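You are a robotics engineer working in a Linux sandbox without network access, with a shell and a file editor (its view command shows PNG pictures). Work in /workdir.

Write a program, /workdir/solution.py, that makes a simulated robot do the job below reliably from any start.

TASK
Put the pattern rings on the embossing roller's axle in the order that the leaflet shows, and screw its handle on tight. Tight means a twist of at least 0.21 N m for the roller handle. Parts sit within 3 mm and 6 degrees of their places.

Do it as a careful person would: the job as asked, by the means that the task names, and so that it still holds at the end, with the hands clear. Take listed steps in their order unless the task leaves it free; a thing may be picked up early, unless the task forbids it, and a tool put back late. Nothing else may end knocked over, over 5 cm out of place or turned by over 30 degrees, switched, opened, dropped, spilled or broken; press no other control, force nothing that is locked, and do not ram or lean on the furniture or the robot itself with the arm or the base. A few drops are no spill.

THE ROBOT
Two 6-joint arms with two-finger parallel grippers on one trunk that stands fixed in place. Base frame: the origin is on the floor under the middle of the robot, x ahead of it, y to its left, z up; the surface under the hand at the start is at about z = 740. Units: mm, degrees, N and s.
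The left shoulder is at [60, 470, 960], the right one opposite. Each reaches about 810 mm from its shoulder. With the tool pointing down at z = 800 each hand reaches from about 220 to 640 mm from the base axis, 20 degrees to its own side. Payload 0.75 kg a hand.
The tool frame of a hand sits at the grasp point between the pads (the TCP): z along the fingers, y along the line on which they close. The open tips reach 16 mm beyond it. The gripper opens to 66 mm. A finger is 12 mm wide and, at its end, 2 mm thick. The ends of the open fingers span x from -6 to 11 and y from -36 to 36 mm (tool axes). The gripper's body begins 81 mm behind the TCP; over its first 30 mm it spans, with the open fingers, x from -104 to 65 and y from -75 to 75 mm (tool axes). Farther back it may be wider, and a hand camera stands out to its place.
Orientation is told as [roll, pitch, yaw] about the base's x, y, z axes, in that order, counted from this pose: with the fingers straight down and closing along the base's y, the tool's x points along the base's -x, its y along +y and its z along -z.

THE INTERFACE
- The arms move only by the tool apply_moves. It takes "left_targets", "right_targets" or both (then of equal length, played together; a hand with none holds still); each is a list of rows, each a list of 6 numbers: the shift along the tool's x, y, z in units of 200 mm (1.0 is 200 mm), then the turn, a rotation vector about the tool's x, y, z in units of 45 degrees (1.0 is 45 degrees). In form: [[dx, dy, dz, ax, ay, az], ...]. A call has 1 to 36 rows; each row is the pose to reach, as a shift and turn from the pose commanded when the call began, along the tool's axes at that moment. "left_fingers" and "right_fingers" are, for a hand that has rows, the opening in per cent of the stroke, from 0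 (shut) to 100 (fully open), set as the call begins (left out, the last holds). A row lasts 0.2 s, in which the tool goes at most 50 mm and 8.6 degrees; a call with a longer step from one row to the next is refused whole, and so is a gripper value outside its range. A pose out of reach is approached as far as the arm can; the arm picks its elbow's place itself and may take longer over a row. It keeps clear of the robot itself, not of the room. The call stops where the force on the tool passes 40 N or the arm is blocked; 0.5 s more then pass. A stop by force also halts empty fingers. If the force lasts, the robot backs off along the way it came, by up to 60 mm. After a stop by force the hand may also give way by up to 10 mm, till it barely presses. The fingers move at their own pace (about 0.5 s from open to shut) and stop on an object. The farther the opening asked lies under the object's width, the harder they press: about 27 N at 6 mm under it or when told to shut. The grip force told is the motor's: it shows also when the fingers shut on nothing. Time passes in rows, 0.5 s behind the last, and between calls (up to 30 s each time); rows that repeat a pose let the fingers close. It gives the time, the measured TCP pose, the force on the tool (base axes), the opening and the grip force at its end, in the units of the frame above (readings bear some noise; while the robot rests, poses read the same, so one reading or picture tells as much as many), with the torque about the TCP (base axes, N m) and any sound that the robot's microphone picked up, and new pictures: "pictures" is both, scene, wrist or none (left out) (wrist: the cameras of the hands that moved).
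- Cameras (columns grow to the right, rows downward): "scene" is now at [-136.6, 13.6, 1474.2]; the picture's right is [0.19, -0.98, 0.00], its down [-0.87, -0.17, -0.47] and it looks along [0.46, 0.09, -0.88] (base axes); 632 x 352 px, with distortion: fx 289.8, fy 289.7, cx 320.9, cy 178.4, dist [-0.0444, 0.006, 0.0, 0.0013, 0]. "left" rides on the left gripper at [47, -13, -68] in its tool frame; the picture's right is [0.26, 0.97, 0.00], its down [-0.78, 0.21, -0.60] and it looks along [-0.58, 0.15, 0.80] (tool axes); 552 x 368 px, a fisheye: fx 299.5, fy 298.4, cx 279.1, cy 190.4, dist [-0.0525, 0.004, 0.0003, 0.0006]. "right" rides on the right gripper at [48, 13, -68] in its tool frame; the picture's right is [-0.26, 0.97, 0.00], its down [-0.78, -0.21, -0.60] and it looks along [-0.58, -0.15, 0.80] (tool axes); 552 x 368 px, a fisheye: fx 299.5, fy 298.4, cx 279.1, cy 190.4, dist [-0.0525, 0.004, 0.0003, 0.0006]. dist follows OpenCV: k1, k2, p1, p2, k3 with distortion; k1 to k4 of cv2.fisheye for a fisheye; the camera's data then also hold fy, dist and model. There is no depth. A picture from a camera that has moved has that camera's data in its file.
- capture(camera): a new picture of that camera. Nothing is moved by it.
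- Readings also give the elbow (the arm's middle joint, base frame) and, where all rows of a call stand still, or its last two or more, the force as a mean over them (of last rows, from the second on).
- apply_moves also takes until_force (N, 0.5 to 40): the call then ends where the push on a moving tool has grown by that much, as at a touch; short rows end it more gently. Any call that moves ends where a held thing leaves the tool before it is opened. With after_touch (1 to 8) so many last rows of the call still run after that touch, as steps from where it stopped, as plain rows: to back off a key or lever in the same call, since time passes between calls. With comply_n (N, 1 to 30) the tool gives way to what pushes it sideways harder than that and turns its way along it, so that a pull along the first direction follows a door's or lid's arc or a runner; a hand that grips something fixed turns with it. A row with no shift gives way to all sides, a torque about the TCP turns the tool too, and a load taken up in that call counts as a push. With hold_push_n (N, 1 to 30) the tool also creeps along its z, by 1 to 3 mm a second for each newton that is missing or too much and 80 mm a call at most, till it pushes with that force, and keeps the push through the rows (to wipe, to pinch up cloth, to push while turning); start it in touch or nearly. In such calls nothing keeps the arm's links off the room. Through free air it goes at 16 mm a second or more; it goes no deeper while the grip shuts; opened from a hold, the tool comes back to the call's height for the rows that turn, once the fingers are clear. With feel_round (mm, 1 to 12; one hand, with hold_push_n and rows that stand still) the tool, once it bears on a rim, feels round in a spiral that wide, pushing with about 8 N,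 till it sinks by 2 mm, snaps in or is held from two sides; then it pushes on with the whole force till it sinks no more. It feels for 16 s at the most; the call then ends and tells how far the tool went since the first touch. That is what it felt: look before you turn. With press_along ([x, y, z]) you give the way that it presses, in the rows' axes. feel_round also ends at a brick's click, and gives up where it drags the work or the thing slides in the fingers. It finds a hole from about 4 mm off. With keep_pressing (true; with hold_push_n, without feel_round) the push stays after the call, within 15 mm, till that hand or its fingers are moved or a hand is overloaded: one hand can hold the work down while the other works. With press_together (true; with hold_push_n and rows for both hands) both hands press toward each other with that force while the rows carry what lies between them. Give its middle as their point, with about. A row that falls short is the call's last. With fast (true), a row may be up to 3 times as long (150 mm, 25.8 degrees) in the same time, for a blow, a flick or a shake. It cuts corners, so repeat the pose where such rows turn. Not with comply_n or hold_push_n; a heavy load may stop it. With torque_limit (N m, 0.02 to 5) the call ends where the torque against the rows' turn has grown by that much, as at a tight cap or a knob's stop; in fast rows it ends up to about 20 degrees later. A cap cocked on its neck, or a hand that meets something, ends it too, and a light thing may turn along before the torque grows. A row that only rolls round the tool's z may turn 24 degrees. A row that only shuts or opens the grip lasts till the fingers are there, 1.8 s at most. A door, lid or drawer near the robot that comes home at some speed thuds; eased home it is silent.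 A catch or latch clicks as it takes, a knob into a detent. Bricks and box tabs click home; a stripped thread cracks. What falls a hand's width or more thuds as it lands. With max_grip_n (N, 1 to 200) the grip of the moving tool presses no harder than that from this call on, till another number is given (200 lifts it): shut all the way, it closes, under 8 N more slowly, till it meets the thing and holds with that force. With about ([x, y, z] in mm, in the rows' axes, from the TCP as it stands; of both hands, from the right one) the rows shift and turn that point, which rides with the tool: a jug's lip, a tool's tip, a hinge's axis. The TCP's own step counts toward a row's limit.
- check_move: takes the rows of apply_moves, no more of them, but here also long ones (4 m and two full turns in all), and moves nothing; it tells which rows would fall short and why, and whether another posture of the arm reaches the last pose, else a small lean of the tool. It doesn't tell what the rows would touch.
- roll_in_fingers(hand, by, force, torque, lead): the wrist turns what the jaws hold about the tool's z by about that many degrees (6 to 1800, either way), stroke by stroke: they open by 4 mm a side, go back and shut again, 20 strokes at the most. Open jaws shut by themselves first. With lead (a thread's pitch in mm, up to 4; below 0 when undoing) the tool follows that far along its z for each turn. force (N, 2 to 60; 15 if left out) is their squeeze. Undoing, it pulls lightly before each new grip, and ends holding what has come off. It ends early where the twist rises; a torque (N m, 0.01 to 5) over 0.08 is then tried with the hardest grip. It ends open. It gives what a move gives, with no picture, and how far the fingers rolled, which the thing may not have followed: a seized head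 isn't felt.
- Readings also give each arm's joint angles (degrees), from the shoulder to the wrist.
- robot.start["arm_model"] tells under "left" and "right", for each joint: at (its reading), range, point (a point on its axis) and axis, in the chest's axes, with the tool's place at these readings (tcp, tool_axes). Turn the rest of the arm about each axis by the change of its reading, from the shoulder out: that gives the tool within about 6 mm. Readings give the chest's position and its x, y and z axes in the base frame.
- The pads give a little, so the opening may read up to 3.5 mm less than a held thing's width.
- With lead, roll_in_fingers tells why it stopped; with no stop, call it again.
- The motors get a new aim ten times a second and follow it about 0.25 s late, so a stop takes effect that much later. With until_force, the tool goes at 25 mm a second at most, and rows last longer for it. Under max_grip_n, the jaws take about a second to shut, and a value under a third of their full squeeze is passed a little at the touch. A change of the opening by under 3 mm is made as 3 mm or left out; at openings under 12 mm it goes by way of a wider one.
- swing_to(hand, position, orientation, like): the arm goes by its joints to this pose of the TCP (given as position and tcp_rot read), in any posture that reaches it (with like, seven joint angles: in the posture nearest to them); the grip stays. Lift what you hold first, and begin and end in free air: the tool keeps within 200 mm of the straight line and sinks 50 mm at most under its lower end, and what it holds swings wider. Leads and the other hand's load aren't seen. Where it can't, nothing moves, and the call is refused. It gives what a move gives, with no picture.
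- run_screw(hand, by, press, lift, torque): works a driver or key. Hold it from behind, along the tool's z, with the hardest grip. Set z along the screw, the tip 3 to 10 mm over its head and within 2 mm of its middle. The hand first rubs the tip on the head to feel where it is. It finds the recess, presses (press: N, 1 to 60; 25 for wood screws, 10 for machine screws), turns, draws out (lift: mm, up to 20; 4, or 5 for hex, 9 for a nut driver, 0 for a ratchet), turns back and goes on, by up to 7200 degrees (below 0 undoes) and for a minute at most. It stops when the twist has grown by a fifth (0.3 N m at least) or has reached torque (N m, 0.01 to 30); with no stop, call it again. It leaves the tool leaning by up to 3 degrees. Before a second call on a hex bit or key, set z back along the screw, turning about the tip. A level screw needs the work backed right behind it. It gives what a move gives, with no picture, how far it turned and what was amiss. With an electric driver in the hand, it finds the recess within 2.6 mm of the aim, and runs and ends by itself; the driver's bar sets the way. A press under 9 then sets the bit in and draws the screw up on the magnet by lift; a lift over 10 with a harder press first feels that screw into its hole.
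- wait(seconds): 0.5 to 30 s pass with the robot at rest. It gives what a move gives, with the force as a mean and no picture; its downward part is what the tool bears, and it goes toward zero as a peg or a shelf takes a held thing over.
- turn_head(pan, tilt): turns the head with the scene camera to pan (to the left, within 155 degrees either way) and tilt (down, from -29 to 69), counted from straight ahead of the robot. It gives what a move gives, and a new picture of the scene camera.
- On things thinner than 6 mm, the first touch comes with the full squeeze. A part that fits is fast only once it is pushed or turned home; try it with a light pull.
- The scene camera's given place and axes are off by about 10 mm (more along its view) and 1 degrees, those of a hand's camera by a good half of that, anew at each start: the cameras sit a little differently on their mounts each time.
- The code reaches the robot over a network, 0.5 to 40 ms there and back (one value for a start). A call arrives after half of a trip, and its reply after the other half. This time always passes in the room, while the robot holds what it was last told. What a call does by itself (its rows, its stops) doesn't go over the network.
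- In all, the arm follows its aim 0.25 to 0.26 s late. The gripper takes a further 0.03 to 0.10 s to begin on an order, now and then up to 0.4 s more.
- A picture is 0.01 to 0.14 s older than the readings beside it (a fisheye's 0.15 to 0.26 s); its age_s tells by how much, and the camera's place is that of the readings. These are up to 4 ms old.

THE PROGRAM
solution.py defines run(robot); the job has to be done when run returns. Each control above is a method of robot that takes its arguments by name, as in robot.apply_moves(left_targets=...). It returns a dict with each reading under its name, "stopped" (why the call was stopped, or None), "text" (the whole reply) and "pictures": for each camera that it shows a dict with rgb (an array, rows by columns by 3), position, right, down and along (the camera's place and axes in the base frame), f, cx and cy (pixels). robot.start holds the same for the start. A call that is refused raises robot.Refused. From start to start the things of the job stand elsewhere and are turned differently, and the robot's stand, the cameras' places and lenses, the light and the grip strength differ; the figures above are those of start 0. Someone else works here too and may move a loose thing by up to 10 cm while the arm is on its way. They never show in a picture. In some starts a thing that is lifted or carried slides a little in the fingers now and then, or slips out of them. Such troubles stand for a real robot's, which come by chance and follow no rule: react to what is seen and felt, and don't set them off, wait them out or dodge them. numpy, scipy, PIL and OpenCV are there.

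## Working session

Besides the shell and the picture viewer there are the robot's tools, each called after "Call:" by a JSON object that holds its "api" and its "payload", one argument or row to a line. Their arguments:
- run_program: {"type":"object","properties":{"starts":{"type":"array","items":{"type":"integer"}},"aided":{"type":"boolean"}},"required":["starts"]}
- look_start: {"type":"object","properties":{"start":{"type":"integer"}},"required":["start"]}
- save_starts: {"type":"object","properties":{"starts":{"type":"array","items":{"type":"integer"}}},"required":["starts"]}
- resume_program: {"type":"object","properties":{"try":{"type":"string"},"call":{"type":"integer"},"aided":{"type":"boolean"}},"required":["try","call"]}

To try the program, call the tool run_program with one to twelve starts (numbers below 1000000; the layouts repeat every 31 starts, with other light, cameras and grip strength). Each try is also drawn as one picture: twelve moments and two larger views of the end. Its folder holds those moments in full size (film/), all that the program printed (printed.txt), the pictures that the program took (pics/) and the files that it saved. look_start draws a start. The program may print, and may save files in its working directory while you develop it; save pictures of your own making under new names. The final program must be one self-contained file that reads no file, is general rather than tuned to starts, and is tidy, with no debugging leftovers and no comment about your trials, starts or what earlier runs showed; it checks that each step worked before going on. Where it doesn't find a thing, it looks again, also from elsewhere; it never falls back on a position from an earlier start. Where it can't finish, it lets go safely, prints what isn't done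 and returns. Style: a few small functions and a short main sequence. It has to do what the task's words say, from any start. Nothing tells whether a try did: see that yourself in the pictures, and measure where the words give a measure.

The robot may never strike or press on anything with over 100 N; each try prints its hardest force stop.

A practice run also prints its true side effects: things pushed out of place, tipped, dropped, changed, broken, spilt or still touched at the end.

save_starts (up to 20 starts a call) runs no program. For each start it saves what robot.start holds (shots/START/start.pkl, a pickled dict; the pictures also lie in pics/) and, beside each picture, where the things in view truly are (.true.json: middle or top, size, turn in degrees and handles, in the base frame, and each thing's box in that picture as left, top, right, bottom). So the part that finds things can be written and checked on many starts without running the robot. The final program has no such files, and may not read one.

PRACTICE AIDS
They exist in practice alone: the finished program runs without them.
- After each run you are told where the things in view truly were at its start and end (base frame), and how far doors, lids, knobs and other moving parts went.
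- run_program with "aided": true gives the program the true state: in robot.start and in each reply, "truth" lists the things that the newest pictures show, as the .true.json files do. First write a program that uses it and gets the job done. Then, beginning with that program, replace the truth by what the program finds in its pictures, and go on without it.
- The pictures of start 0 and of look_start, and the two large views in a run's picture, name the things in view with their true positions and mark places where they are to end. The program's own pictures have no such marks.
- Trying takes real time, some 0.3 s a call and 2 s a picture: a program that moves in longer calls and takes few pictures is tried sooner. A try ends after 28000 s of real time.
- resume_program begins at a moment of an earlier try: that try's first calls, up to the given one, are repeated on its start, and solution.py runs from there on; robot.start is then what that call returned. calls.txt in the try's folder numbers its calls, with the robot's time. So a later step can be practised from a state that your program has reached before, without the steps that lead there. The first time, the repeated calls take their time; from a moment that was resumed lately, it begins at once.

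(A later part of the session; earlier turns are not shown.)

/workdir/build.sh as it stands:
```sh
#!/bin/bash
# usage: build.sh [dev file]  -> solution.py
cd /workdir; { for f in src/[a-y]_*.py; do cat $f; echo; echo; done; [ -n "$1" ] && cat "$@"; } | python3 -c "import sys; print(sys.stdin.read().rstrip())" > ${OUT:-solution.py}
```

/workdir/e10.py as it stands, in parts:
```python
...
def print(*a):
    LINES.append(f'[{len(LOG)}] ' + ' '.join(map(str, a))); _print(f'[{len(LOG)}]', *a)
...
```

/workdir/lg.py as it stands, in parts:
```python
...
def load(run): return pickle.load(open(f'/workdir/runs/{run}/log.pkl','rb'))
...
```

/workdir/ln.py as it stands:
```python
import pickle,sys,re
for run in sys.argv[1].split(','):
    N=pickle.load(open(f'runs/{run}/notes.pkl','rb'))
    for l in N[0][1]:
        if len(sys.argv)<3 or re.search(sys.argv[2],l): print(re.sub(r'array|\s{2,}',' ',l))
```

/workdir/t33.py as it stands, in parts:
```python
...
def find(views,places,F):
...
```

Call:
{"api": "run_program", "payload": {
  "starts": [410001,410002,410003,410004,410005,410006,410007,410008,410009,410010,410011,410012]
}}

```text
start 410001: the program ran to its end; ended at 880 s after 466 calls; force stops 0; side effects: none; picture: runs/045_start410001/film.png
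truly, at the start (base frame, mm): guide ring middle [366.0, 187.0, 744.0], turned 129.0 degrees; spacer ring middle [581.0, 71.0, 745.0], turned 92.0 degrees; fluted ring middle [523.0, -170.0, 744.0], turned -70.0 degrees; ribbed ring middle [371.0, -326.0, 747.0], turned 151.0 degrees; beaded ring middle [617.0, -16.0, 745.0], turned -148.0 degrees; quilted ring middle [619.0, -122.0, 751.0], turned 15.0 degrees; beaded ring middle [538.0, -283.0, 745.0], turned -50.0 degrees; ribbed ring middle [371.0, -98.0, 747.0], turned -154.0 degrees; fluted ring middle [624.0, -218.0, 744.0], turned -97.0 degrees; spacer ring middle [580.0, 201.0, 745.0], turned -159.0 degrees; guide ring middle [390.0, 48.0, 744.0], turned -21.0 degrees; roller handle middle [431.0, -201.0, 754.0], turned -128.0 degrees; roller axle middle [540.0, -40.0, 845.0], turned -90.0 degrees; sugar rose middle [392.0, 410.0, 781.0], turned -90.0 degrees; heart topper middle [444.0, 435.0, 796.0], turned -90.0 degrees; short pillar middle [496.0, 410.0, 796.0], turned -90.0 degrees
truly, at the end (base frame, mm): guide ring middle [540.0, -40.0, 925.0], turned 112.0 degrees; fluted ring middle [540.0, -40.0, 906.0], turned -65.0 degrees; ribbed ring middle [540.0, -40.0, 894.0], turned 145.0 degrees; beaded ring middle [540.0, -40.0, 882.0], turned -164.0 degrees; quilted ring middle [540.0, -40.0, 866.0], turned 12.0 degrees; beaded ring middle [540.0, -40.0, 850.0], turned -13.0 degrees; ribbed ring middle [540.0, -39.0, 837.0], turned -145.0 degrees; fluted ring middle [540.0, -39.0, 825.0], turned -83.0 degrees; spacer ring middle [540.0, -40.0, 916.0], turned -163.0 degrees; guide ring middle [540.0, -40.0, 806.0], turned -32.0 degrees; roller handle middle [540.0, -40.0, 957.0], turned 164.0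 degrees; sugar rose middle [392.0, 410.0, 781.0], turned -90.0 degrees; sugar rose middle [392.0, 460.0, 781.0], turned -90.0 degrees; heart topper middle [444.0, 435.0, 796.0], turned -90.0 degrees; sugar rose middle [392.0, 510.0, 781.0], turned -90.0 degrees; sugar rose middle [392.0, 560.0, 781.0], turned -90.0 degrees
truly, parts that move: pink macaron box right front ear turns from 90 (shut) to 0 (open) degrees: -0 at the start, -0 to -0 on the way, -0 at the end; pink macaron box inner wall turns from 90 (shut) to 0 (open) degrees: 0 at the start, 0 to 0 on the way, 0 at the end; pink macaron box wall top turns from 90 (shut) to 0 (open) degrees: -0 at the start, -0 to -0 on the way, -0 at the end; pink macaron box front wall turns from 90 (shut) to 0 (open) degrees: -0 at the start, -0 to -0 on the way, -0 at the end; pink macaron box left front ear turns from 90 (shut) to 0 (open) degrees: -0 at the start, -0 to -0 on the way, -0 at the end
[456] The rings are on the axle and the handle is tight.

start 410002: the program ran to its end; ended at 873 s after 471 calls; force stops 0; side effects: none; picture: runs/045_start410002/film.png
truly, at the start (base frame, mm): guide ring middle [332.0, -79.0, 744.0], turned 12.0 degrees; spacer ring middle [276.0, 65.0, 745.0], turned -167.0 degrees; fluted ring middle [249.0, -172.0, 744.0], turned 11.0 degrees; ribbed ring middle [319.0, -310.0, 747.0], turned 131.0 degrees; beaded ring middle [465.0, 186.0, 745.0], turned 72.0 degrees; quilted ring middle [359.0, 49.0, 751.0], turned -142.0 degrees; beaded ring middle [355.0, -223.0, 745.0], turned -80.0 degrees; ribbed ring middle [376.0, 138.0, 747.0], turned -126.0 degrees; fluted ring middle [540.0, -287.0, 744.0], turned 3.0 degrees; spacer ring middle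 [263.0, 156.0, 745.0], turned -143.0 degrees; guide ring middle [427.0, -307.0, 744.0], turned -170.0 degrees; roller handle middle [528.0, -60.0, 754.0], turned 50.0 degrees; roller axle middle [440.0, -40.0, 845.0], turned -90.0 degrees; pink macaron box inner wall middle [362.0, -438.0, 741.0], turned to 0.0 degrees (shut 90.0, open 0.0); pink macaron box wall top middle [362.0, -465.0, 741.0], turned to -0.0 degrees (shut 90.0, open 0.0); pink macaron box left front ear middle [458.0, -491.0, 741.0], turned to -0.0 degrees (shut 90.0, open 0.0)
truly, at the end (base frame, mm): guide ring middle [440.0, -40.0, 806.0], turned 20.0 degrees; spacer ring middle [440.0, -40.0, 816.0], turned 152.0 degrees; fluted ring middle [440.0, -40.0, 906.0], turned 69.0 degrees; ribbed ring middle [440.0, -40.0, 894.0], turned 175.0 degrees; beaded ring middle [440.0, -40.0, 882.0], turned 72.0 degrees; quilted ring middle [440.0, -40.0, 866.0], turned -157.0 degrees; beaded ring middle [440.0, -40.0, 850.0], turned -54.0 degrees; ribbed ring middle [440.0, -40.0, 837.0], turned -142.0 degrees; fluted ring middle [440.0, -40.0, 825.0], turned 48.0 degrees; guide ring middle [440.0, -40.0, 925.0], turned -129.0 degrees; roller handle middle [440.0, -40.0, 957.0], turned -168.0 degrees; heart topper middle [344.0, 435.0, 796.0], turned -90.0 degrees; sugar rose middle [292.0, 410.0, 781.0], turned -90.0 degrees; sugar rose middle [292.0, 460.0, 781.0], turned -90.0 degrees; short pillar middle [396.0, 410.0, 796.0], turned -90.0 degrees; short pillar middle [396.0, 460.0, 796.0], turned -90.0 degrees
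truly, parts that move: pink macaron box inner wall turns from 90 (shut) to 0 (open) degrees: 0 at the start, 0 to 0 on the way, 0 at the end; pink macaron box wall top turns from 90 (shut) to 0 (open) degrees: -0 at the start, -0 to -0 on the way, -0 at the end; pink macaron box left front ear turns from 90 (shut) to 0 (open) degrees: -0 at the start, -0 to -0 on the way, -0 at the end; pink macaron box right front ear turns from 90 (shut) to 0 (open) degrees: -0 at the start, -0 to -0 on the way, -0 at the end; pink macaron box front wall turns from 90 (shut) to 0 (open) degrees: -0 at the start, -0 to -0 on the way, -0 at the end
[461] The rings are on the axle and the handle is tight.

start 410003: the program ran to its end; ended at 965 s after 514 calls; force stops 0; side effects: none; picture: runs/045_start410003/film.png
truly, at the start (base frame, mm): guide ring middle [335.0, -62.0, 744.0], turned 180.0 degrees; spacer ring middle [517.0, 9.0, 745.0], turned 84.0 degrees; fluted ring middle [250.0, 113.0, 744.0], turned 84.0 degrees; ribbed ring middle [332.0, -263.0, 747.0], turned -98.0 degrees; beaded ring middle [522.0, 179.0, 745.0], turned 82.0 degrees; quilted ring middle [439.0, 134.0, 751.0], turned 109.0 degrees; beaded ring middle [323.0, -158.0, 745.0], turned -91.0 degrees; ribbed ring middle [316.0, 221.0, 747.0], turned 46.0 degrees; fluted ring middle [345.0, 27.0, 744.0], turned -31.0 degrees; spacer ring middle [342.0, 119.0, 745.0], turned -134.0 degrees; guide ring middle [445.0, -80.0, 744.0], turned -65.0 degrees; roller handle middle [407.0, -208.0, 754.0], turned 113.0 degrees; roller axle middle [440.0, 10.0, 845.0], turned -90.0 degrees; pink macaron box inner wall middle [362.0, -388.0, 741.0], turned to 0.0 degrees (shut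 90.0, open 0.0); pink macaron box wall top middle [362.0, -415.0, 741.0], turned to -0.0 degrees (shut 90.0, open 0.0); pink macaron box right front ear middle [266.0, -441.0, 741.0], turned to -0.0 degrees (shut 90.0, open 0.0)
truly, at the end (base frame, mm): guide ring middle [440.0, 9.0, 806.0], turned -152.0 degrees; spacer ring middle [440.0, 10.0, 916.0], turned 99.0 degrees; fluted ring middle [440.0, 10.0, 906.0], turned 22.0 degrees; ribbed ring middle [440.0, 10.0, 894.0], turned -66.0 degrees; beaded ring middle [440.0, 10.0, 882.0], turned 62.0 degrees; quilted ring middle [440.0, 10.0, 866.0], turned 119.0 degrees; beaded ring middle [440.0, 10.0, 850.0], turned -75.0 degrees; ribbed ring middle [440.0, 9.0, 837.0], turned 58.0 degrees; fluted ring middle [440.0, 9.0, 825.0], turned -5.0 degrees; guide ring middle [440.0, 10.0, 925.0], turned -61.0 degrees; roller handle middle [440.0, 10.0, 957.0], turned 177.0 degrees; heart topper middle [344.0, 485.0, 796.0], turned -90.0 degrees; sugar rose middle [292.0, 460.0, 781.0], turned -90.0 degrees; short pillar middle [396.0, 460.0, 796.0], turned -90.0 degrees; sugar rose middle [292.0, 510.0, 781.0], turned -90.0 degrees; short pillar middle [396.0, 510.0, 796.0], turned -90.0 degrees
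truly, parts that move: pink macaron box inner wall turns from 90 (shut) to 0 (open) degrees: 0 at the start, 0 to 0 on the way, 0 at the end; pink macaron box wall top turns from 90 (shut) to 0 (open) degrees: -0 at the start, -0 to -0 on the way, -0 at the end; pink macaron box right front ear turns from 90 (shut) to 0 (open) degrees: -0 at the start, -0 to -0 on the way, -0 at the end; pink macaron box front wall turns from 90 (shut) to 0 (open) degrees: -0 at the start, -0 to -0 on the way, -0 at the end; pink macaron box left front ear turns from 90 (shut) to 0 (open) degrees: -0 at the start, -0 to -0 on the way, -0 at the end
[295] Trying again: the black part is not where it was
[504] The rings are on the axle and the handle is tight.

start 410004: the program ran to its end; ended at 796 s after 428 calls; force stops 0; side effects: none; picture: runs/045_start410004/film.png
truly, at the start (base frame, mm): guide ring middle [398.0, 181.0, 744.0], turned -7.0 degrees; spacer ring middle [448.0, -132.0, 745.0], turned 110.0 degrees; fluted ring middle [309.0, 154.0, 744.0], turned -129.0 degrees; ribbed ring middle [364.0, -67.0, 747.0], turned 63.0 degrees; beaded ring middle [294.0, 22.0, 745.0], turned -133.0 degrees; quilted ring middle [520.0, 147.0, 751.0], turned 107.0 degrees; beaded ring middle [292.0, -287.0, 745.0], turned 35.0 degrees; ribbed ring middle [536.0, 227.0, 747.0], turned -122.0 degrees; fluted ring middle [376.0, -318.0, 744.0], turned -91.0 degrees; spacer ring middle [444.0, 80.0, 745.0], turned -26.0 degrees; guide ring middle [342.0, -179.0, 744.0], turned 115.0 degrees; roller handle middle [524.0, -308.0, 754.0], turned 19.0 degrees; roller axle middle [440.0, -40.0, 845.0], turned -90.0 degrees; short pillar middle [396.0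, 410.0, 796.0], turned -90.0 degrees; sugar rose middle [292.0, 410.0, 781.0], turned -90.0 degrees; heart topper middle [344.0, 435.0, 796.0], turned -90.0 degrees
truly, at the end (base frame, mm): guide ring middle [440.0, -40.0, 925.0], turned -2.0 degrees; fluted ring middle [440.0, -40.0, 825.0], turned -150.0 degrees; ribbed ring middle [440.0, -41.0, 837.0], turned 58.0 degrees; beaded ring middle [440.0, -40.0, 850.0], turned -106.0 degrees; quilted ring middle [440.0, -40.0, 866.0], turned 88.0 degrees; beaded ring middle [440.0, -40.0, 882.0], turned 64.0 degrees; ribbed ring middle [440.0, -40.0, 894.0], turned -130.0 degrees; fluted ring middle [440.0, -40.0, 906.0], turned -50.0 degrees; spacer ring middle [440.0, -40.0, 916.0], turned -36.0 degrees; guide ring middle [440.0, -40.0, 806.0], turned 148.0 degrees; roller handle middle [440.0, -40.0, 957.0], turned -149.0 degrees; heart topper middle [344.0, 435.0, 796.0], turned -90.0 degrees; sugar rose middle [292.0, 410.0, 781.0], turned -90.0 degrees; sugar rose middle [292.0, 460.0, 781.0], turned -90.0 degrees; short pillar middle [396.0, 410.0, 796.0], turned -90.0 degrees; short pillar middle [396.0, 460.0, 796.0], turned -90.0 degrees
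truly, parts that move: pink macaron box inner wall turns from 90 (shut) to 0 (open) degrees: 0 at the start, 0 to 0 on the way, 0 at the end; pink macaron box wall top turns from 90 (shut) to 0 (open) degrees: -0 at the start, -0 to -0 on the way, -0 at the end; pink macaron box right front ear turns from 90 (shut) to 0 (open) degrees: -0 at the start, -0 to -0 on the way, -0 at the end; pink macaron box front wall turns from 90 (shut) to 0 (open) degrees: -0 at the start, -0 to -0 on the way, -0 at the end; pink macaron box left front ear turns from 90 (shut) to 0 (open) degrees: -0 at the start, -0 to -0 on the way, -0 at the end
[418] The rings are on the axle and the handle is tight.

start 410005: the program ran to its end; ended at 826 s after 442 calls; force stops 0; side effects: none; picture: runs/045_start410005/film.png
truly, at the start (base frame, mm): guide ring middle [551.0, 27.0, 744.0], turned 96.0 degrees; spacer ring middle [388.0, -45.0, 745.0], turned -164.0 degrees; fluted ring middle [286.0, 91.0, 744.0], turned -21.0 degrees; ribbed ring middle [459.0, -209.0, 747.0], turned 39.0 degrees; beaded ring middle [414.0, 228.0, 745.0], turned 144.0 degrees; quilted ring middle [572.0, 112.0, 751.0], turned -101.0 degrees; beaded ring middle [365.0, -227.0, 745.0], turned -171.0 degrees; ribbed ring middle [317.0, 240.0, 747.0], turned 97.0 degrees; fluted ring middle [482.0, 148.0, 744.0], turned -95.0 degrees; spacer ring middle [389.0, 72.0, 745.0], turned 108.0 degrees; guide ring middle [570.0, -145.0, 744.0], turned -91.0 degrees; roller handle middle [477.0, -116.0, 754.0], turned 59.0 degrees; roller axle middle [490.0, 10.0, 845.0], turned -90.0 degrees; pink macaron box inner wall middle [412.0, -388.0, 741.0], turned to 0.0 degrees (shut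 90.0, open 0.0); pink macaron box wall top middle [412.0, -415.0, 741.0], turned to -0.0 degrees (shut 90.0, open 0.0); pink macaron box front wall middle [412.0, -443.0, 741.0], turned to -0.0 degrees (shut 90.0, open 0.0)
truly, at the end (base frame, mm): guide ring middle [490.0, 10.0, 925.0], turned 106.0 degrees; spacer ring middle [490.0, 10.0, 816.0], turned -155.0 degrees; fluted ring middle [490.0, 10.0, 906.0], turned -53.0 degrees; ribbed ring middle [490.0, 10.0, 837.0], turned 72.0 degrees; beaded ring middle [490.0, 10.0, 850.0], turned 149.0 degrees; quilted ring middle [491.0, 10.0, 866.0], turned -104.0 degrees; beaded ring middle [490.0, 9.0, 882.0], turned -145.0 degrees; ribbed ring middle [490.0, 10.0, 894.0], turned 70.0 degrees; fluted ring middle [491.0, 10.0, 825.0], turned -87.0 degrees; spacer ring middle [490.0, 10.0, 916.0], turned 93.0 degrees; guide ring middle [490.0, 10.0, 806.0], turned -77.0 degrees; roller handle middle [490.0, 10.0, 957.0], turned -156.0 degrees; sugar rose middle [342.0, 460.0, 781.0], turned -90.0 degrees; heart topper middle [394.0, 485.0, 796.0], turned -90.0 degrees; sugar rose middle [342.0, 510.0, 781.0], turned -90.0 degrees; short pillar middle [446.0, 460.0, 796.0], turned -90.0 degrees
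truly, parts that move: pink macaron box inner wall turns from 90 (shut) to 0 (open) degrees: 0 at the start, 0 to 0 on the way, 0 at the end; pink macaron box wall top turns from 90 (shut) to 0 (open) degrees: -0 at the start, -0 to -0 on the way, -0 at the end; pink macaron box front wall turns from 90 (shut) to 0 (open) degrees: -0 at the start, -0 to -0 on the way, -0 at the end; pink macaron box right front ear turns from 90 (shut) to 0 (open) degrees: -0 at the start, -0 to -0 on the way, -0 at the end; pink macaron box left front ear turns from 90 (shut) to 0 (open) degrees: -0 at the start, -0 to -0 on the way, -0 at the end
[432] The rings are on the axle and the handle is tight.

start 410006: the program ran to its end; ended at 846 s after 466 calls; force stops 0; side effects: none; picture: runs/045_start410006/film.png
truly, at the start (base frame, mm): guide ring middle [248.0, -30.0, 744.0], turned 56.0 degrees; spacer ring middle [493.0, -83.0, 745.0], turned -19.0 degrees; fluted ring middle [280.0, 200.0, 744.0], turned 54.0 degrees; ribbed ring middle [394.0, -234.0, 747.0], turned -13.0 degrees; beaded ring middle [385.0, 174.0, 745.0], turned -168.0 degrees; quilted ring middle [467.0, 38.0, 751.0], turned -54.0 degrees; beaded ring middle [361.0, -345.0, 745.0], turned -17.0 degrees; ribbed ring middle [376.0, -95.0, 747.0], turned 56.0 degrees; fluted ring middle [568.0, -341.0, 744.0], turned -38.0 degrees; spacer ring middle [350.0, 88.0, 745.0], turned 90.0 degrees; guide ring middle [471.0, -151.0, 744.0], turned -90.0 degrees; roller handle middle [684.0, -276.0, 754.0], turned 156.0 degrees; roller axle middle [440.0, -40.0, 845.0], turned -90.0 degrees; pink macaron box inner wall middle [362.0, -438.0, 741.0], turned to 0.0 degrees (shut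 90.0, open 0.0); pink macaron box wall top middle [362.0, -465.0, 741.0], turned to -0.0 degrees (shut 90.0, open 0.0); pink macaron box front wall middle [362.0, -493.0, 741.0], turned to -0.0 degrees (shut 90.0, open 0.0)
truly, at the end (base frame, mm): guide ring middle [439.0, -40.0, 925.0], turned 110.0 degrees; spacer ring middle [439.0, -40.0, 916.0], turned -88.0 degrees; fluted ring middle [439.0, -40.0, 906.0], turned 79.0 degrees; ribbed ring middle [439.0, -40.0, 894.0], turned 19.0 degrees; beaded ring middle [440.0, -40.0, 850.0], turned -159.0 degrees; quilted ring middle [439.0, -40.0, 866.0], turned -22.0 degrees; beaded ring middle [439.0, -41.0, 882.0], turned 28.0 degrees; ribbed ring middle [439.0, -40.0, 837.0], turned 73.0 degrees; fluted ring middle [439.0, -40.0, 825.0], turned 14.0 degrees; guide ring middle [440.0, -41.0, 806.0], turned -56.0 degrees; roller handle middle [440.0, -40.0, 957.0], turned 173.0 degrees; heart topper middle [344.0, 435.0, 796.0], turned -90.0 degrees; sugar rose middle [292.0, 410.0, 781.0], turned -90.0 degrees; sugar rose middle [292.0, 460.0, 781.0], turned -90.0 degrees; short pillar middle [396.0, 410.0, 796.0], turned -90.0 degrees; short pillar middle [396.0, 460.0, 796.0], turned -90.0 degrees
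truly, parts that move: pink macaron box inner wall turns from 90 (shut) to 0 (open) degrees: 0 at the start, 0 to 0 on the way, 0 at the end; pink macaron box wall top turns from 90 (shut) to 0 (open) degrees: -0 at the start, -0 to -0 on the way, -0 at the end; pink macaron box front wall turns from 90 (shut) to 0 (open) degrees: -0 at the start, -0 to -0 on the way, -0 at the end; pink macaron box right front ear turns from 90 (shut) to 0 (open) degrees: -0 at the start, -0 to -0 on the way, -0 at the end; pink macaron box left front ear turns from 90 (shut) to 0 (open) degrees: -0 at the start, -0 to -0 on the way, -0 at the end
[456] The rings are on the axle and the handle is tight.

start 410007: the program ran to its end; ended at 813 s after 444 calls; force stops 0; side effects: none; picture: runs/045_start410007/film.png
truly, at the start (base frame, mm): guide ring middle [397.0, 52.0, 744.0], turned 86.0 degrees; spacer ring middle [524.0, -197.0, 745.0], turned 78.0 degrees; fluted ring middle [457.0, 247.0, 744.0], turned -3.0 degrees; ribbed ring middle [335.0, -78.0, 747.0], turned 36.0 degrees; beaded ring middle [371.0, 238.0, 745.0], turned 40.0 degrees; quilted ring middle [580.0, 112.0, 751.0], turned -149.0 degrees; beaded ring middle [431.0, -158.0, 745.0], turned 76.0 degrees; ribbed ring middle [450.0, -61.0, 747.0], turned 92.0 degrees; fluted ring middle [324.0, -234.0, 744.0], turned -6.0 degrees; spacer ring middle [321.0, 162.0, 745.0], turned 138.0 degrees; guide ring middle [542.0, -118.0, 744.0], turned -53.0 degrees; roller handle middle [445.0, -249.0, 754.0], turned 165.0 degrees; roller axle middle [490.0, 10.0, 845.0], turned -90.0 degrees; pink macaron box inner wall middle [412.0, -388.0, 741.0], turned to 0.0 degrees (shut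 90.0, open 0.0); sugar rose middle [342.0, 460.0, 781.0], turned -90.0 degrees; pink macaron box wall top middle [412.0, -415.0, 741.0], turned to -0.0 degrees (shut 90.0, open 0.0)
truly, at the end (base frame, mm): guide ring middle [490.0, 10.0, 806.0], turned 76.0 degrees; spacer ring middle [490.0, 10.0, 916.0], turned 116.0 degrees; fluted ring middle [490.0, 10.0, 825.0], turned -2.0 degrees; ribbed ring middle [490.0, 11.0, 837.0], turned 51.0 degrees; beaded ring middle [490.0, 10.0, 882.0], turned 49.0 degrees; quilted ring middle [490.0, 10.0, 866.0], turned -162.0 degrees; beaded ring middle [490.0, 10.0, 850.0], turned 103.0 degrees; ribbed ring middle [490.0, 10.0, 894.0], turned 92.0 degrees; fluted ring middle [490.0, 10.0, 906.0], turned 18.0 degrees; spacer ring middle [491.0, 10.0, 816.0], turned 118.0 degrees; guide ring middle [491.0, 10.0, 925.0], turned -35.0 degrees; roller handle middle [490.0, 10.0, 957.0], turned -155.0 degrees; sugar rose middle [342.0, 460.0, 781.0], turned -90.0 degrees; heart topper middle [394.0, 485.0, 796.0], turned -90.0 degrees; sugar rose middle [342.0, 510.0, 781.0], turned -90.0 degrees; short pillar middle [446.0, 460.0, 796.0], turned -90.0 degrees
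truly, parts that move: pink macaron box inner wall turns from 90 (shut) to 0 (open) degrees: 0 at the start, 0 to 0 on the way, 0 at the end; pink macaron box wall top turns from 90 (shut) to 0 (open) degrees: -0 at the start, -0 to -0 on the way, -0 at the end; pink macaron box right front ear turns from 90 (shut) to 0 (open) degrees: -0 at the start, -0 to -0 on the way, -0 at the end; pink macaron box front wall turns from 90 (shut) to 0 (open) degrees: -0 at the start, -0 to -0 on the way, -0 at the end; pink macaron box left front ear turns from 90 (shut) to 0 (open) degrees: -0 at the start, -0 to -0 on the way, -0 at the end
[434] The rings are on the axle and the handle is tight.

start 410008: the program ran to its end; ended at 874 s after 474 calls; force stops 0; side effects: none; picture: runs/045_start410008/film.png
truly, at the start (base frame, mm): guide ring middle [335.0, 230.0, 744.0], turned 3.0 degrees; spacer ring middle [454.0, 26.0, 745.0], turned -38.0 degrees; fluted ring middle [612.0, 33.0, 744.0], turned 95.0 degrees; ribbed ring middle [328.0, 71.0, 747.0], turned -81.0 degrees; beaded ring middle [587.0, 265.0, 745.0], turned -21.0 degrees; quilted ring middle [569.0, 164.0, 751.0], turned -80.0 degrees; beaded ring middle [594.0, -84.0, 745.0], turned 64.0 degrees; ribbed ring middle [496.0, 250.0, 747.0], turned 166.0 degrees; fluted ring middle [414.0, 147.0, 744.0], turned -162.0 degrees; spacer ring middle [463.0, -92.0, 745.0], turned -27.0 degrees; guide ring middle [701.0, -226.0, 744.0], turned 16.0 degrees; roller handle middle [377.0, -175.0, 754.0], turned -10.0 degrees; roller axle middle [540.0, 60.0, 845.0], turned -90.0 degrees
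truly, at the end (base frame, mm): guide ring middle [539.0, 60.0, 806.0], turned 8.0 degrees; spacer ring middle [540.0, 60.0, 916.0], turned -22.0 degrees; fluted ring middle [540.0, 60.0, 825.0], turned 92.0 degrees; ribbed ring middle [540.0, 60.0, 894.0], turned -47.0 degrees; beaded ring middle [540.0, 60.0, 850.0], turned -42.0 degrees; quilted ring middle [540.0, 60.0, 866.0], turned -82.0 degrees; beaded ring middle [540.0, 59.0, 882.0], turned 93.0 degrees; ribbed ring middle [540.0, 60.0, 837.0], turned 171.0 degrees; fluted ring middle [540.0, 60.0, 906.0], turned -143.0 degrees; guide ring middle [540.0, 60.0, 925.0], turned 53.0 degrees; roller handle middle [540.0, 60.0, 957.0], turned 113.0 degrees; sugar rose middle [392.0, 510.0, 781.0], turned -90.0 degrees; heart topper middle [444.0, 535.0, 796.0], turned -90.0 degrees; pink macaron box right front ear middle [366.0, -391.0, 741.0], turned to -0.0 degrees (shut 90.0, open 0.0); sugar rose middle [392.0, 560.0, 781.0], turned -90.0 degrees; pink macaron box right side middle [366.0, -493.0, 741.0], turned to -0.0 degrees (shut 90.0, open 0.0)
truly, parts that move: pink macaron box right front ear turns from 90 (shut) to 0 (open) degrees: -0 at the start, -0 to -0 on the way, -0 at the end; pink macaron box right side turns from 90 (shut) to 0 (open) degrees: -0 at the start, -0 to -0 on the way, -0 at the end; pink macaron box front wall turns from 90 (shut) to 0 (open) degrees: -0 at the start, -0 to -0 on the way, -0 at the end; pink macaron box wall top turns from 90 (shut) to 0 (open) degrees: -0 at the start, -0 to -0 on the way, -0 at the end; pink macaron box inner wall turns from 90 (shut) to 0 (open) degrees: 0 at the start, 0 to 0 on the way, 0 at the end; pink macaron box left front ear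 turns from 90 (shut) to 0 (open) degrees: -0 at the start, -0 to -0 on the way, -0 at the end
[464] The rings are on the axle and the handle is tight.

start 410009: the program ran to its end; ended at 826 s after 448 calls; force stops 0; side effects: none; picture: runs/045_start410009/film.png
truly, at the start (base frame, mm): guide ring middle [406.0, 77.0, 744.0], turned -64.0 degrees; spacer ring middle [526.0, -304.0, 745.0], turned 147.0 degrees; fluted ring middle [570.0, -19.0, 744.0], turned -58.0 degrees; ribbed ring middle [328.0, -126.0, 747.0], turned -105.0 degrees; beaded ring middle [511.0, 197.0, 745.0], turned 87.0 degrees; quilted ring middle [428.0, 204.0, 751.0], turned -71.0 degrees; beaded ring middle [449.0, -228.0, 745.0], turned 13.0 degrees; ribbed ring middle [307.0, 21.0, 747.0], turned -63.0 degrees; fluted ring middle [424.0, -22.0, 744.0], turned -139.0 degrees; spacer ring middle [580.0, 198.0, 745.0], turned -168.0 degrees; guide ring middle [572.0, 122.0, 744.0], turned -78.0 degrees; roller handle middle [531.0, -121.0, 754.0], turned -32.0 degrees; roller axle middle [490.0, 10.0, 845.0], turned -90.0 degrees; pink macaron box inner wall middle [412.0, -388.0, 741.0], turned to 0.0 degrees (shut 90.0, open 0.0); pink macaron box wall top middle [412.0, -415.0, 741.0], turned to -0.0 degrees (shut 90.0, open 0.0); sugar rose middle [342.0, 460.0, 781.0], turned -90.0 degrees
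truly, at the end (base frame, mm): guide ring middle [490.0, 10.0, 806.0], turned -83.0 degrees; spacer ring middle [491.0, 10.0, 916.0], turned -168.0 degrees; fluted ring middle [491.0, 10.0, 906.0], turned -51.0 degrees; ribbed ring middle [491.0, 10.0, 837.0], turned -89.0 degrees; beaded ring middle [491.0, 10.0, 850.0], turned 89.0 degrees; quilted ring middle [491.0, 10.0, 866.0], turned -63.0 degrees; beaded ring middle [491.0, 11.0, 882.0], turned 48.0 degrees; ribbed ring middle [491.0, 10.0, 894.0], turned -33.0 degrees; fluted ring middle [491.0, 10.0, 825.0], turned -134.0 degrees; guide ring middle [491.0, 10.0, 925.0], turned -95.0 degrees; roller handle middle [490.0, 10.0, 957.0], turned -149.0 degrees; sugar rose middle [342.0, 460.0, 781.0], turned -90.0 degrees; heart topper middle [394.0, 485.0, 796.0], turned -90.0 degrees; sugar rose middle [342.0, 510.0, 781.0], turned -90.0 degrees; short pillar middle [446.0, 460.0, 796.0], turned -90.0 degrees; sugar rose middle [342.0, 560.0, 781.0], turned -90.0 degrees
truly, parts that move: pink macaron box inner wall turns from 90 (shut) to 0 (open) degrees: 0 at the start, 0 to 0 on the way, 0 at the end; pink macaron box wall top turns from 90 (shut) to 0 (open) degrees: -0 at the start, -0 to -0 on the way, -0 at the end; pink macaron box right front ear turns from 90 (shut) to 0 (open) degrees: -0 at the start, -0 to -0 on the way, -0 at the end; pink macaron box front wall turns from 90 (shut) to 0 (open) degrees: -0 at the start, -0 to -0 on the way, -0 at the end; pink macaron box left front ear turns from 90 (shut) to 0 (open) degrees: -0 at the start, -0 to -0 on the way, -0 at the end
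[438] The rings are on the axle and the handle is tight.

start 410010: the program ran to its end; ended at 800 s after 451 calls; force stops 0; side effects: none; picture: runs/045_start410010/film.png
truly, at the start (base frame, mm): guide ring middle [563.0, -78.0, 744.0], turned 81.0 degrees; spacer ring middle [303.0, -8.0, 745.0], turned -176.0 degrees; fluted ring middle [375.0, -238.0, 744.0], turned -5.0 degrees; ribbed ring middle [283.0, -246.0, 747.0], turned 29.0 degrees; beaded ring middle [460.0, 65.0, 745.0], turned 17.0 degrees; quilted ring middle [433.0, -154.0, 751.0], turned -119.0 degrees; beaded ring middle [364.0, -323.0, 745.0], turned -99.0 degrees; ribbed ring middle [313.0, -146.0, 747.0], turned -140.0 degrees; fluted ring middle [418.0, -67.0, 744.0], turned -11.0 degrees; spacer ring middle [372.0, 65.0, 745.0], turned 99.0 degrees; guide ring middle [478.0, -303.0, 744.0], turned -76.0 degrees; roller handle middle [577.0, -231.0, 754.0], turned -49.0 degrees; roller axle middle [490.0, -90.0, 845.0], turned -90.0 degrees; pink macaron box inner wall middle [412.0, -488.0, 741.0], turned to 0.0 degrees (shut 90.0, open 0.0); sugar rose middle [342.0, 360.0, 781.0], turned -90.0 degrees
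truly, at the end (base frame, mm): guide ring middle [490.0, -90.0, 925.0], turned 23.0 degrees; spacer ring middle [490.0, -90.0, 916.0], turned 143.0 degrees; fluted ring middle [490.0, -90.0, 906.0], turned 17.0 degrees; ribbed ring middle [490.0, -90.0, 894.0], turned -10.0 degrees; beaded ring middle [490.0, -90.0, 850.0], turned -2.0 degrees; quilted ring middle [490.0, -90.0, 866.0], turned -95.0 degrees; beaded ring middle [490.0, -90.0, 882.0], turned -56.0 degrees; ribbed ring middle [490.0, -90.0, 837.0], turned -125.0 degrees; fluted ring middle [490.0, -90.0, 825.0], turned -1.0 degrees; spacer ring middle [490.0, -90.0, 816.0], turned 79.0 degrees; guide ring middle [490.0, -91.0, 806.0], turned -36.0 degrees; roller handle middle [490.0, -90.0, 957.0], turned 167.0 degrees; heart topper middle [394.0, 385.0, 796.0], turned -90.0 degrees; sugar rose middle [342.0, 410.0, 781.0], turned -90.0 degrees; sugar rose middle [342.0, 360.0, 781.0], turned -90.0 degrees; sugar rose middle [342.0, 460.0, 781.0], turned -90.0 degrees
truly, parts that move: pink macaron box inner wall turns from 90 (shut) to 0 (open) degrees: 0 at the start, 0 to 0 on the way, 0 at the end; pink macaron box right front ear turns from 90 (shut) to 0 (open) degrees: -0 at the start, -0 to -0 on the way, -0 at the end; pink macaron box wall top turns from 90 (shut) to 0 (open) degrees: -0 at the start, -0 to -0 on the way, -0 at the end; pink macaron box front wall turns from 90 (shut) to 0 (open) degrees: -0 at the start, -0 to -0 on the way, -0 at the end; pink macaron box left front ear turns from 90 (shut) to 0 (open) degrees: -0 at the start, -0 to -0 on the way, -0 at the end
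[441] The rings are on the axle and the handle is tight.

start 410011: the program ran to its end; ended at 885 s after 478 calls; force stops 0; side effects: none; picture: runs/045_start410011/film.png
truly, at the start (base frame, mm): guide ring middle [257.0, 31.0, 744.0], turned -13.0 degrees; spacer ring middle [352.0, -57.0, 745.0], turned 150.0 degrees; fluted ring middle [522.0, -59.0, 744.0], turned -45.0 degrees; ribbed ring middle [423.0, -52.0, 747.0], turned -174.0 degrees; beaded ring middle [500.0, 252.0, 745.0], turned 32.0 degrees; quilted ring middle [497.0, 129.0, 751.0], turned 171.0 degrees; beaded ring middle [310.0, -237.0, 745.0], turned 147.0 degrees; ribbed ring middle [407.0, 236.0, 747.0], turned 39.0 degrees; fluted ring middle [425.0, -180.0, 744.0], turned -75.0 degrees; spacer ring middle [593.0, 314.0, 745.0], turned 177.0 degrees; guide ring middle [276.0, 203.0, 744.0], turned -118.0 degrees; roller handle middle [450.0, -270.0, 754.0], turned -60.0 degrees; roller axle middle [440.0, 60.0, 845.0], turned -90.0 degrees; pink macaron box inner wall middle [362.0, -338.0, 741.0], turned to 0.0 degrees (shut 90.0, open 0.0); pink macaron box wall top middle [362.0, -365.0, 741.0], turned to -0.0 degrees (shut 90.0, open 0.0); pink macaron box front wall middle [362.0, -393.0, 741.0], turned to -0.0 degrees (shut 90.0, open 0.0)
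truly, at the end (base frame, mm): guide ring middle [440.0, 60.0, 806.0], turned -58.0 degrees; fluted ring middle [441.0, 60.0, 825.0], turned -34.0 degrees; ribbed ring middle [440.0, 59.0, 837.0], turned -171.0 degrees; beaded ring middle [440.0, 60.0, 850.0], turned 13.0 degrees; quilted ring middle [440.0, 60.0, 866.0], turned 166.0 degrees; beaded ring middle [440.0, 60.0, 882.0], turned 177.0 degrees; ribbed ring middle [440.0, 60.0, 894.0], turned 30.0 degrees; fluted ring middle [440.0, 60.0, 906.0], turned -41.0 degrees; spacer ring middle [440.0, 60.0, 916.0], turned 145.0 degrees; guide ring middle [440.0, 60.0, 925.0], turned -141.0 degrees; roller handle middle [440.0, 60.0, 957.0], turned -143.0 degrees; heart topper middle [344.0, 535.0, 796.0], turned -90.0 degrees; sugar rose middle [292.0, 510.0, 781.0], turned -90.0 degrees; short pillar middle [396.0, 510.0, 796.0], turned -90.0 degrees; sugar rose middle [292.0, 560.0, 781.0], turned -90.0 degrees; long pillar middle [448.0, 510.0, 802.0], turned -90.0 degrees
truly, parts that move: pink macaron box inner wall turns from 90 (shut) to 0 (open) degrees: 0 at the start, 0 to 0 on the way, 0 at the end; pink macaron box wall top turns from 90 (shut) to 0 (open) degrees: -0 at the start, -0 to -0 on the way, -0 at the end; pink macaron box front wall turns from 90 (shut) to 0 (open) degrees: -0 at the start, -0 to -0 on the way, -0 at the end; pink macaron box right front ear turns from 90 (shut) to 0 (open) degrees: -0 at the start, -0 to -0 on the way, -0 at the end; pink macaron box left front ear turns from 90 (shut) to 0 (open) degrees: -0 at the start, -0 to -0 on the way, -0 at the end
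[468] The rings are on the axle and the handle is tight.

start 410012: the program ran to its end; ended at 735 s after 414 calls; force stops 0; side effects: none; picture: runs/045_start410012/film.png
truly, at the start (base frame, mm): guide ring middle [540.0, -6.0, 744.0], turned 102.0 degrees; spacer ring middle [362.0, -27.0, 745.0], turned 48.0 degrees; fluted ring middle [369.0, 212.0, 744.0], turned -149.0 degrees; ribbed ring middle [484.0, -191.0, 747.0], turned -92.0 degrees; beaded ring middle [501.0, 180.0, 745.0], turned -138.0 degrees; quilted ring middle [460.0, 79.0, 751.0], turned 123.0 degrees; beaded ring middle [285.0, -215.0, 745.0], turned -99.0 degrees; ribbed ring middle [341.0, -109.0, 747.0], turned -130.0 degrees; fluted ring middle [518.0, -355.0, 744.0], turned 150.0 degrees; spacer ring middle [281.0, 161.0, 745.0], turned -58.0 degrees; guide ring middle [494.0, -109.0, 744.0], turned 35.0 degrees; roller handle middle [387.0, -226.0, 754.0], turned 17.0 degrees; roller axle middle [440.0, -40.0, 845.0], turned -90.0 degrees; short pillar middle [396.0, 410.0, 796.0], turned -90.0 degrees; sugar rose middle [292.0, 410.0, 781.0], turned -90.0 degrees; long pillar middle [448.0, 410.0, 802.0], turned -90.0 degrees
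truly, at the end (base frame, mm): guide ring middle [440.0, -40.0, 806.0], turned 81.0 degrees; spacer ring middle [441.0, -40.0, 816.0], turned 62.0 degrees; fluted ring middle [440.0, -40.0, 825.0], turned -143.0 degrees; ribbed ring middle [440.0, -39.0, 894.0], turned -58.0 degrees; beaded ring middle [441.0, -39.0, 850.0], turned -139.0 degrees; quilted ring middle [440.0, -39.0, 866.0], turned 112.0 degrees; beaded ring middle [441.0, -39.0, 882.0], turned -131.0 degrees; ribbed ring middle [440.0, -40.0, 837.0], turned -121.0 degrees; fluted ring middle [441.0, -39.0, 906.0], turned -152.0 degrees; guide ring middle [441.0, -39.0, 925.0], turned 12.0 degrees; roller handle middle [440.0, -40.0, 957.0], turned -146.0 degrees; heart topper middle [344.0, 435.0, 796.0], turned -90.0 degrees; sugar rose middle [292.0, 410.0, 781.0], turned -90.0 degrees; sugar rose middle [292.0, 460.0, 781.0], turned -90.0 degrees; short pillar middle [396.0, 410.0, 796.0], turned -90.0 degrees; short pillar middle [396.0, 460.0, 796.0], turned -90.0 degrees
truly, parts that move: pink macaron box inner wall turns from 90 (shut) to 0 (open) degrees: 0 at the start, 0 to 0 on the way, 0 at the end; pink macaron box wall top turns from 90 (shut) to 0 (open) degrees: -0 at the start, -0 to -0 on the way, -0 at the end; pink macaron box right front ear turns from 90 (shut) to 0 (open) degrees: -0 at the start, -0 to -0 on the way, -0 at the end; pink macaron box front wall turns from 90 (shut) to 0 (open) degrees: -0 at the start, -0 to -0 on the way, -0 at the end; pink macaron box left front ear turns from 90 (shut) to 0 (open) degrees: -0 at the start, -0 to -0 on the way, -0 at the end
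[404] The rings are on the axle and the handle is tight.
```

```bash
cd /workdir; for r in runs/045_*; do python3 ln.py $(basename $r) "feel_tip|dab \('handle|seated" | sed 's/^\[[0-9-]*\] //' | tr '\n' ' '; echo; done; python3 - <<'EOF'
import pickle,glob
for d in sorted(glob.glob('/workdir/runs/045_*')):
    L=pickle.load(open(d+'/log.pkl','rb'))
    print([(r['stopped'][r['stopped'].find('torque'):][:70]) for r in L[1:] if r.get('stopped')])
EOF
```

```text
feel_tip -0.2 dab ('handle',  ([-1.5, -0. , 0. ]), -7.5) seated (True, [0, 0, 1, 16, 19, 20, 20, 19, 19, 19]) 
feel_tip -0.3 dab ('handle',  ([-1.5, 0. , 0. ]), -7.1) seated (True, [0, 0, 1, 10, 16, 20, 20, 20, 20, 20]) 
feel_tip -0.7 dab ('handle',  ([-1.5, -0. , 0. ]), -7.4) seated (True, [2, 2, 2, 13, 18, 19, 20, 20, 20, 20]) 
feel_tip 0.3 dab ('handle',  ([0., 0., 0.]), -7.4) seated (True, [0, 0, 2, 13, 17, 19, 19, 19, 18, 18]) 
feel_tip -0.1 dab ('handle',  ([0., 0., 0.]), -7.1) seated (True, [0, 0, 6, 14, 18, 19, 19, 20, 20, 19]) 
feel_tip -0.3 dab ('handle',  ([0., 0., 0.]), -6.8) seated (True, [0, 0, 1, 14, 17, 19, 19, 20, 19, 20]) 
feel_tip -0.4 dab ('handle',  ([-1.5, 0. , 0. ]), -7.5) seated (True, [1, 0, 8, 14, 18, 19, 20, 20, 20, 19]) 
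feel_tip 0.9 dab ('handle',  ([-1.5, -0. , 0. ]), -7.2) seated (True, [0, 0, 6, 14, 19, 19, 20, 20, 20, 19]) 
feel_tip -0.1 dab ('handle',  ([-1.5, 0. , 0. ]), -7.3) seated (True, [0, 0, 10, 17, 19, 19, 17, 17, 16, 16]) 
feel_tip 0.5 dab ('handle',  ([-1.5, 0. , 0. ]), -7.1) seated (True, [0, 0, 0, 15, 19, 19, 20, 20, 20, 19]) 
feel_tip -0.6 dab ('handle',  ([0. , 1.5, 0. ]), -7.4) seated (True, [0, 0, 8, 15, 19, 19, 18, 18, 18, 19]) 
feel_tip 0.1 dab ('handle',  ([0., 0., 0.]), -7.2) seated (True, [0, 0, 7, 16, 18, 19, 20, 20, 20, 20]) 
['torque grew by the amount asked; the commanded pose is now the measure']
['torque grew by the amount asked; the commanded pose is now the measure']
['torque grew by the amount asked; the commanded pose is now the measure']
['torque grew by the amount asked; the commanded pose is now the measure']
['torque grew by the amount asked; the commanded pose is now the measure']
['torque grew by the amount asked; the commanded pose is now the measure']
['torque grew by the amount asked; the commanded pose is now the measure']
['torque grew by the amount asked; the commanded pose is now the measure']
['torque grew by the amount asked; the commanded pose is now the measure']
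['torque grew by the amount asked; the commanded pose is now the measure']
['torque grew by the amount asked; the commanded pose is now the measure']
['torque grew by the amount asked; the commanded pose is now the measure']
```

```bash
cd /workdir && ./build.sh && awk 'length>120' solution.py; wc -l solution.py; python3 -m pyflakes solution.py 2>&1 | head; grep -nE "print|open\(|trial|start[0-9 ]|debug|TODO|truth" solution.py; sed -n '/^# -* the handle/,/^# -* the job/p' solution.py; sed -n '/^def handle_near/,/^def handle_at/p' solution.py
```

```text
1277 solution.py
python3.13: No module named pyflakes
636:    start = np.r_[np.ravel([arm.errors / Arm.SPREAD for arm in arms]), np.zeros(2 * len(things))]
1038:    start = part.point + offset
1039:    if norm(start - touch.point) < 8:
1040:        arm.move(start + 5 * UP, touch.axes, within=1.5)
1041:        arm.follow(list(arm.solve(start - 7 * UP + np.outer(np.linspace(-0.2, 1, 18).clip(0), way), touch.axes)))
1185:    """Stand the handle over the axle's tip, slip it on and start its thread."""
1262:            print(f"Trying again: {trouble}")
1271:        print("The rings are on the axle and the handle is tight.")
1273:        print(f"Not done, as {trouble}: {len(ORDER) - len(bench.stack)} rings are not on, and the handle is not tight.")
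1277:        print(f"The hands are not back at rest: {trouble}")
# ---------------------------------------------------------------- the handle

# The arms cannot reach over the axle from above, so a level hand turns the handle, a quarter turn at a time.
STROKE, TIGHT = 45, 0.3
# The mouth of the handle's thread and the way to its other end, in the tool's frame.
Hold = namedtuple("Hold", "mouth along")
MIDDLE = Hold(np.array([MOUTH, 0, 2]), -X)


def upright(arm, hold, tip, turn, height):
    """The tool's pose that stands the handle over the axle's tip, with its mouth at this height above it."""
    axes = leaning(bearing(tip - arm.shoulder) + turn, 90)
    axes = spin(np.degrees(np.cross(axes @ hold.along, UP))) @ axes
    return tip + height * UP - axes @ hold.mouth, axes


def turn_hand(bench, arm, lean):
    """Swing the hand from pointing down (lean 0) to level (90) or back, in the air in front of the axle."""
    heading = bearing(bench.axle - arm.shoulder)
    down, flat = ((at_height(bench.axle - back * level(heading), HIGH + 40), leaning(heading, angle))
                  for back, angle in ((150, 0), (90, 90)))
    travel(arm, *(down if lean else flat))
    arm.bend_over(*(flat if lean else down))


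def hold_in(view, arm, point, axes):
    """How the handle sits in the hand, given its likely pose in the tool's frame."""
    here, tool = arm.tool()
    handle = handle_at(view, here + tool @ point, tool @ axes)
    if handle is None:
        raise Trouble("the handle does not show between the fingers")
    return Hold((handle.point - MOUTH * handle.axes[:, 2] - here) @ tool, handle.axes[:, 2] @ tool)


def feel_tip(grip, hold, tip):
    """The axle's tip at the height at which the handle's face, beside its thread, comes to rest on it."""
    point, axes = upright(grip.arm, hold, tip, 0, 3)
    height = 3 - sink(grip, point + 7 * axes[:, 1], axes, 2.5)
    grip.arm.move(grip.arm.tool()[0] + 4 * UP)
    return tip + height * UP


def put_on(bench, grip):
    """Stand the handle over the axle's tip, slip it on and start its thread."""
    arm, tip = grip.arm, bench.tip(grip.arm)
    likely = (grip.part.point - grip.point) @ grip.axes, grip.axes.T @ grip.part.axes
    turn_hand(bench, arm, 90)
    hold, views = hold_in(arm.look(), arm, *likely), []
    arm.move(*upright(arm, hold, tip, 0, 25))
    for turn in (STROKE, -STROKE, 0):
        arm.move(*upright(arm, hold, tip, turn, 7), within=2.5, tries=3)
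        views.append(arm.look())
    tip, hold = axle_in(views, tip, flanks(3.7, -6, -1.5, 10)), hold_in(views[-1], arm, *likely)
    tip = feel_tip(grip, hold, tip)
    dab(grip, *upright(arm, hold, tip, 0, 0), 1.5)
    bench.held, bench.mounted, bench.tips[arm] = None, True, tip
    bench.parts.remove(grip.part)
    arm.move(*upright(arm, hold, tip, -STROKE, -11))


def screw_down(bench, arm):
    """Turn the handle clockwise, pressing lightly, till the twist is well over what is asked."""
    tip = bench.tips.get(arm, bench.axle)
    for _ in range(32):
        arm.grip(56)
        arm.move(*upright(arm, MIDDLE, tip, STROKE, -9), within=2, tries=3)
        arm.grip(0)
        if not 21 < arm.width < 38:
            raise Trouble("the handle is not between the fingers")
        stopped = arm.follow(arm.line(*upright(arm, MIDDLE, tip, -STROKE, -12), 5), torque_limit=TIGHT)
        if stopped:
            arm.grip(56)
            if "torque" not in stopped or not seated(arm.look(), tip - (TIP - bench.stacked) * UP):
                raise Trouble(f"the handle is not yet down on the rings: {stopped}")
            return
    raise Trouble("the handle turns without getting tight")


def add_handle(bench, attempt):
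    if bench.mounted:
        arm = bench.use(bench.nearest)
        turn_hand(bench, arm, 90)
        arm.move(*upright(arm, MIDDLE, bench.axle, 0, 50))
        arm.move(*upright(arm, MIDDLE, bench.axle, 0, -9))
    else:
        grip = fetch(bench, "handle", attempt)
        arm = grip.arm
        put_on(bench, grip)
    screw_down(bench, arm)


# ---------------------------------------------------------------- the job
def handle_near(views, place, heading, tilt, likely):
    """The best score of the handle's outline near a pose on the table, and the handle as it fits there."""
    views = sorted(views, key=lambda view: -purple([view], place[None])[0] / norm(view.place - place))[:4]
    for step, half, turns in ((3, 15, np.arange(-40, 41, 10)), (1, 3, np.arange(-6, 7, 2))):
        spots = grid(place, (half, half, 0), step)
        spots, headings = np.repeat(spots, len(turns), 0), np.tile(heading + turns, len(spots))
        axes = euler("ZY", headings, tilt)
        scores = np.mean([view.scores(HANDLE, spots, axes, 0.7 * step) for view in views], 0)
        scores += purple(views, spots + 6 * axes[..., 2]) - purple(views, spots - 30 * axes[..., 2])
        scores += 0.06 * axes[..., 2] @ likely - 0.08 * abs(axes[..., 2, 2])
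        best = scores.argmax()
        place, heading, vertical = spots[best], headings[best], abs(axes[best, 2])
    return scores[best], views[0].fit(HANDLE, place, axes[best], (*3 - 2.7 * vertical, *0.3 + 3.7 * vertical))


def handle_in(views, places, likely=np.zeros(3)):
    """The handle, if it rests at one of these places. In doubt it is taken to lie, and to point the likely way."""
    found = [(0.55, None)]
    for height, tilt, headings in RESTS:
        places = places * (1, 1, 0) + height * UP
        shades = purple(views, places)
        for peak, heading in product(peaks(places, shades, 45, 0.05, 4), headings):
            place = np.average(places, 0, shades * (shades > 0.05) * (norm(places - peak) < 45))
            found.append(handle_near(views, place, heading, tilt, likely))
    return max(found, key=lambda find: find[0])[1]


def handle_at(view, point, axes):
```

```bash
cd /workdir && ./build.sh && cp solution.py final_candidate.txt && md5sum solution.py && grep -c -i "spy\|pickle" solution.py
```

```text
64e16626db1c4adcdfbf8de1b958d939  solution.py
0
```

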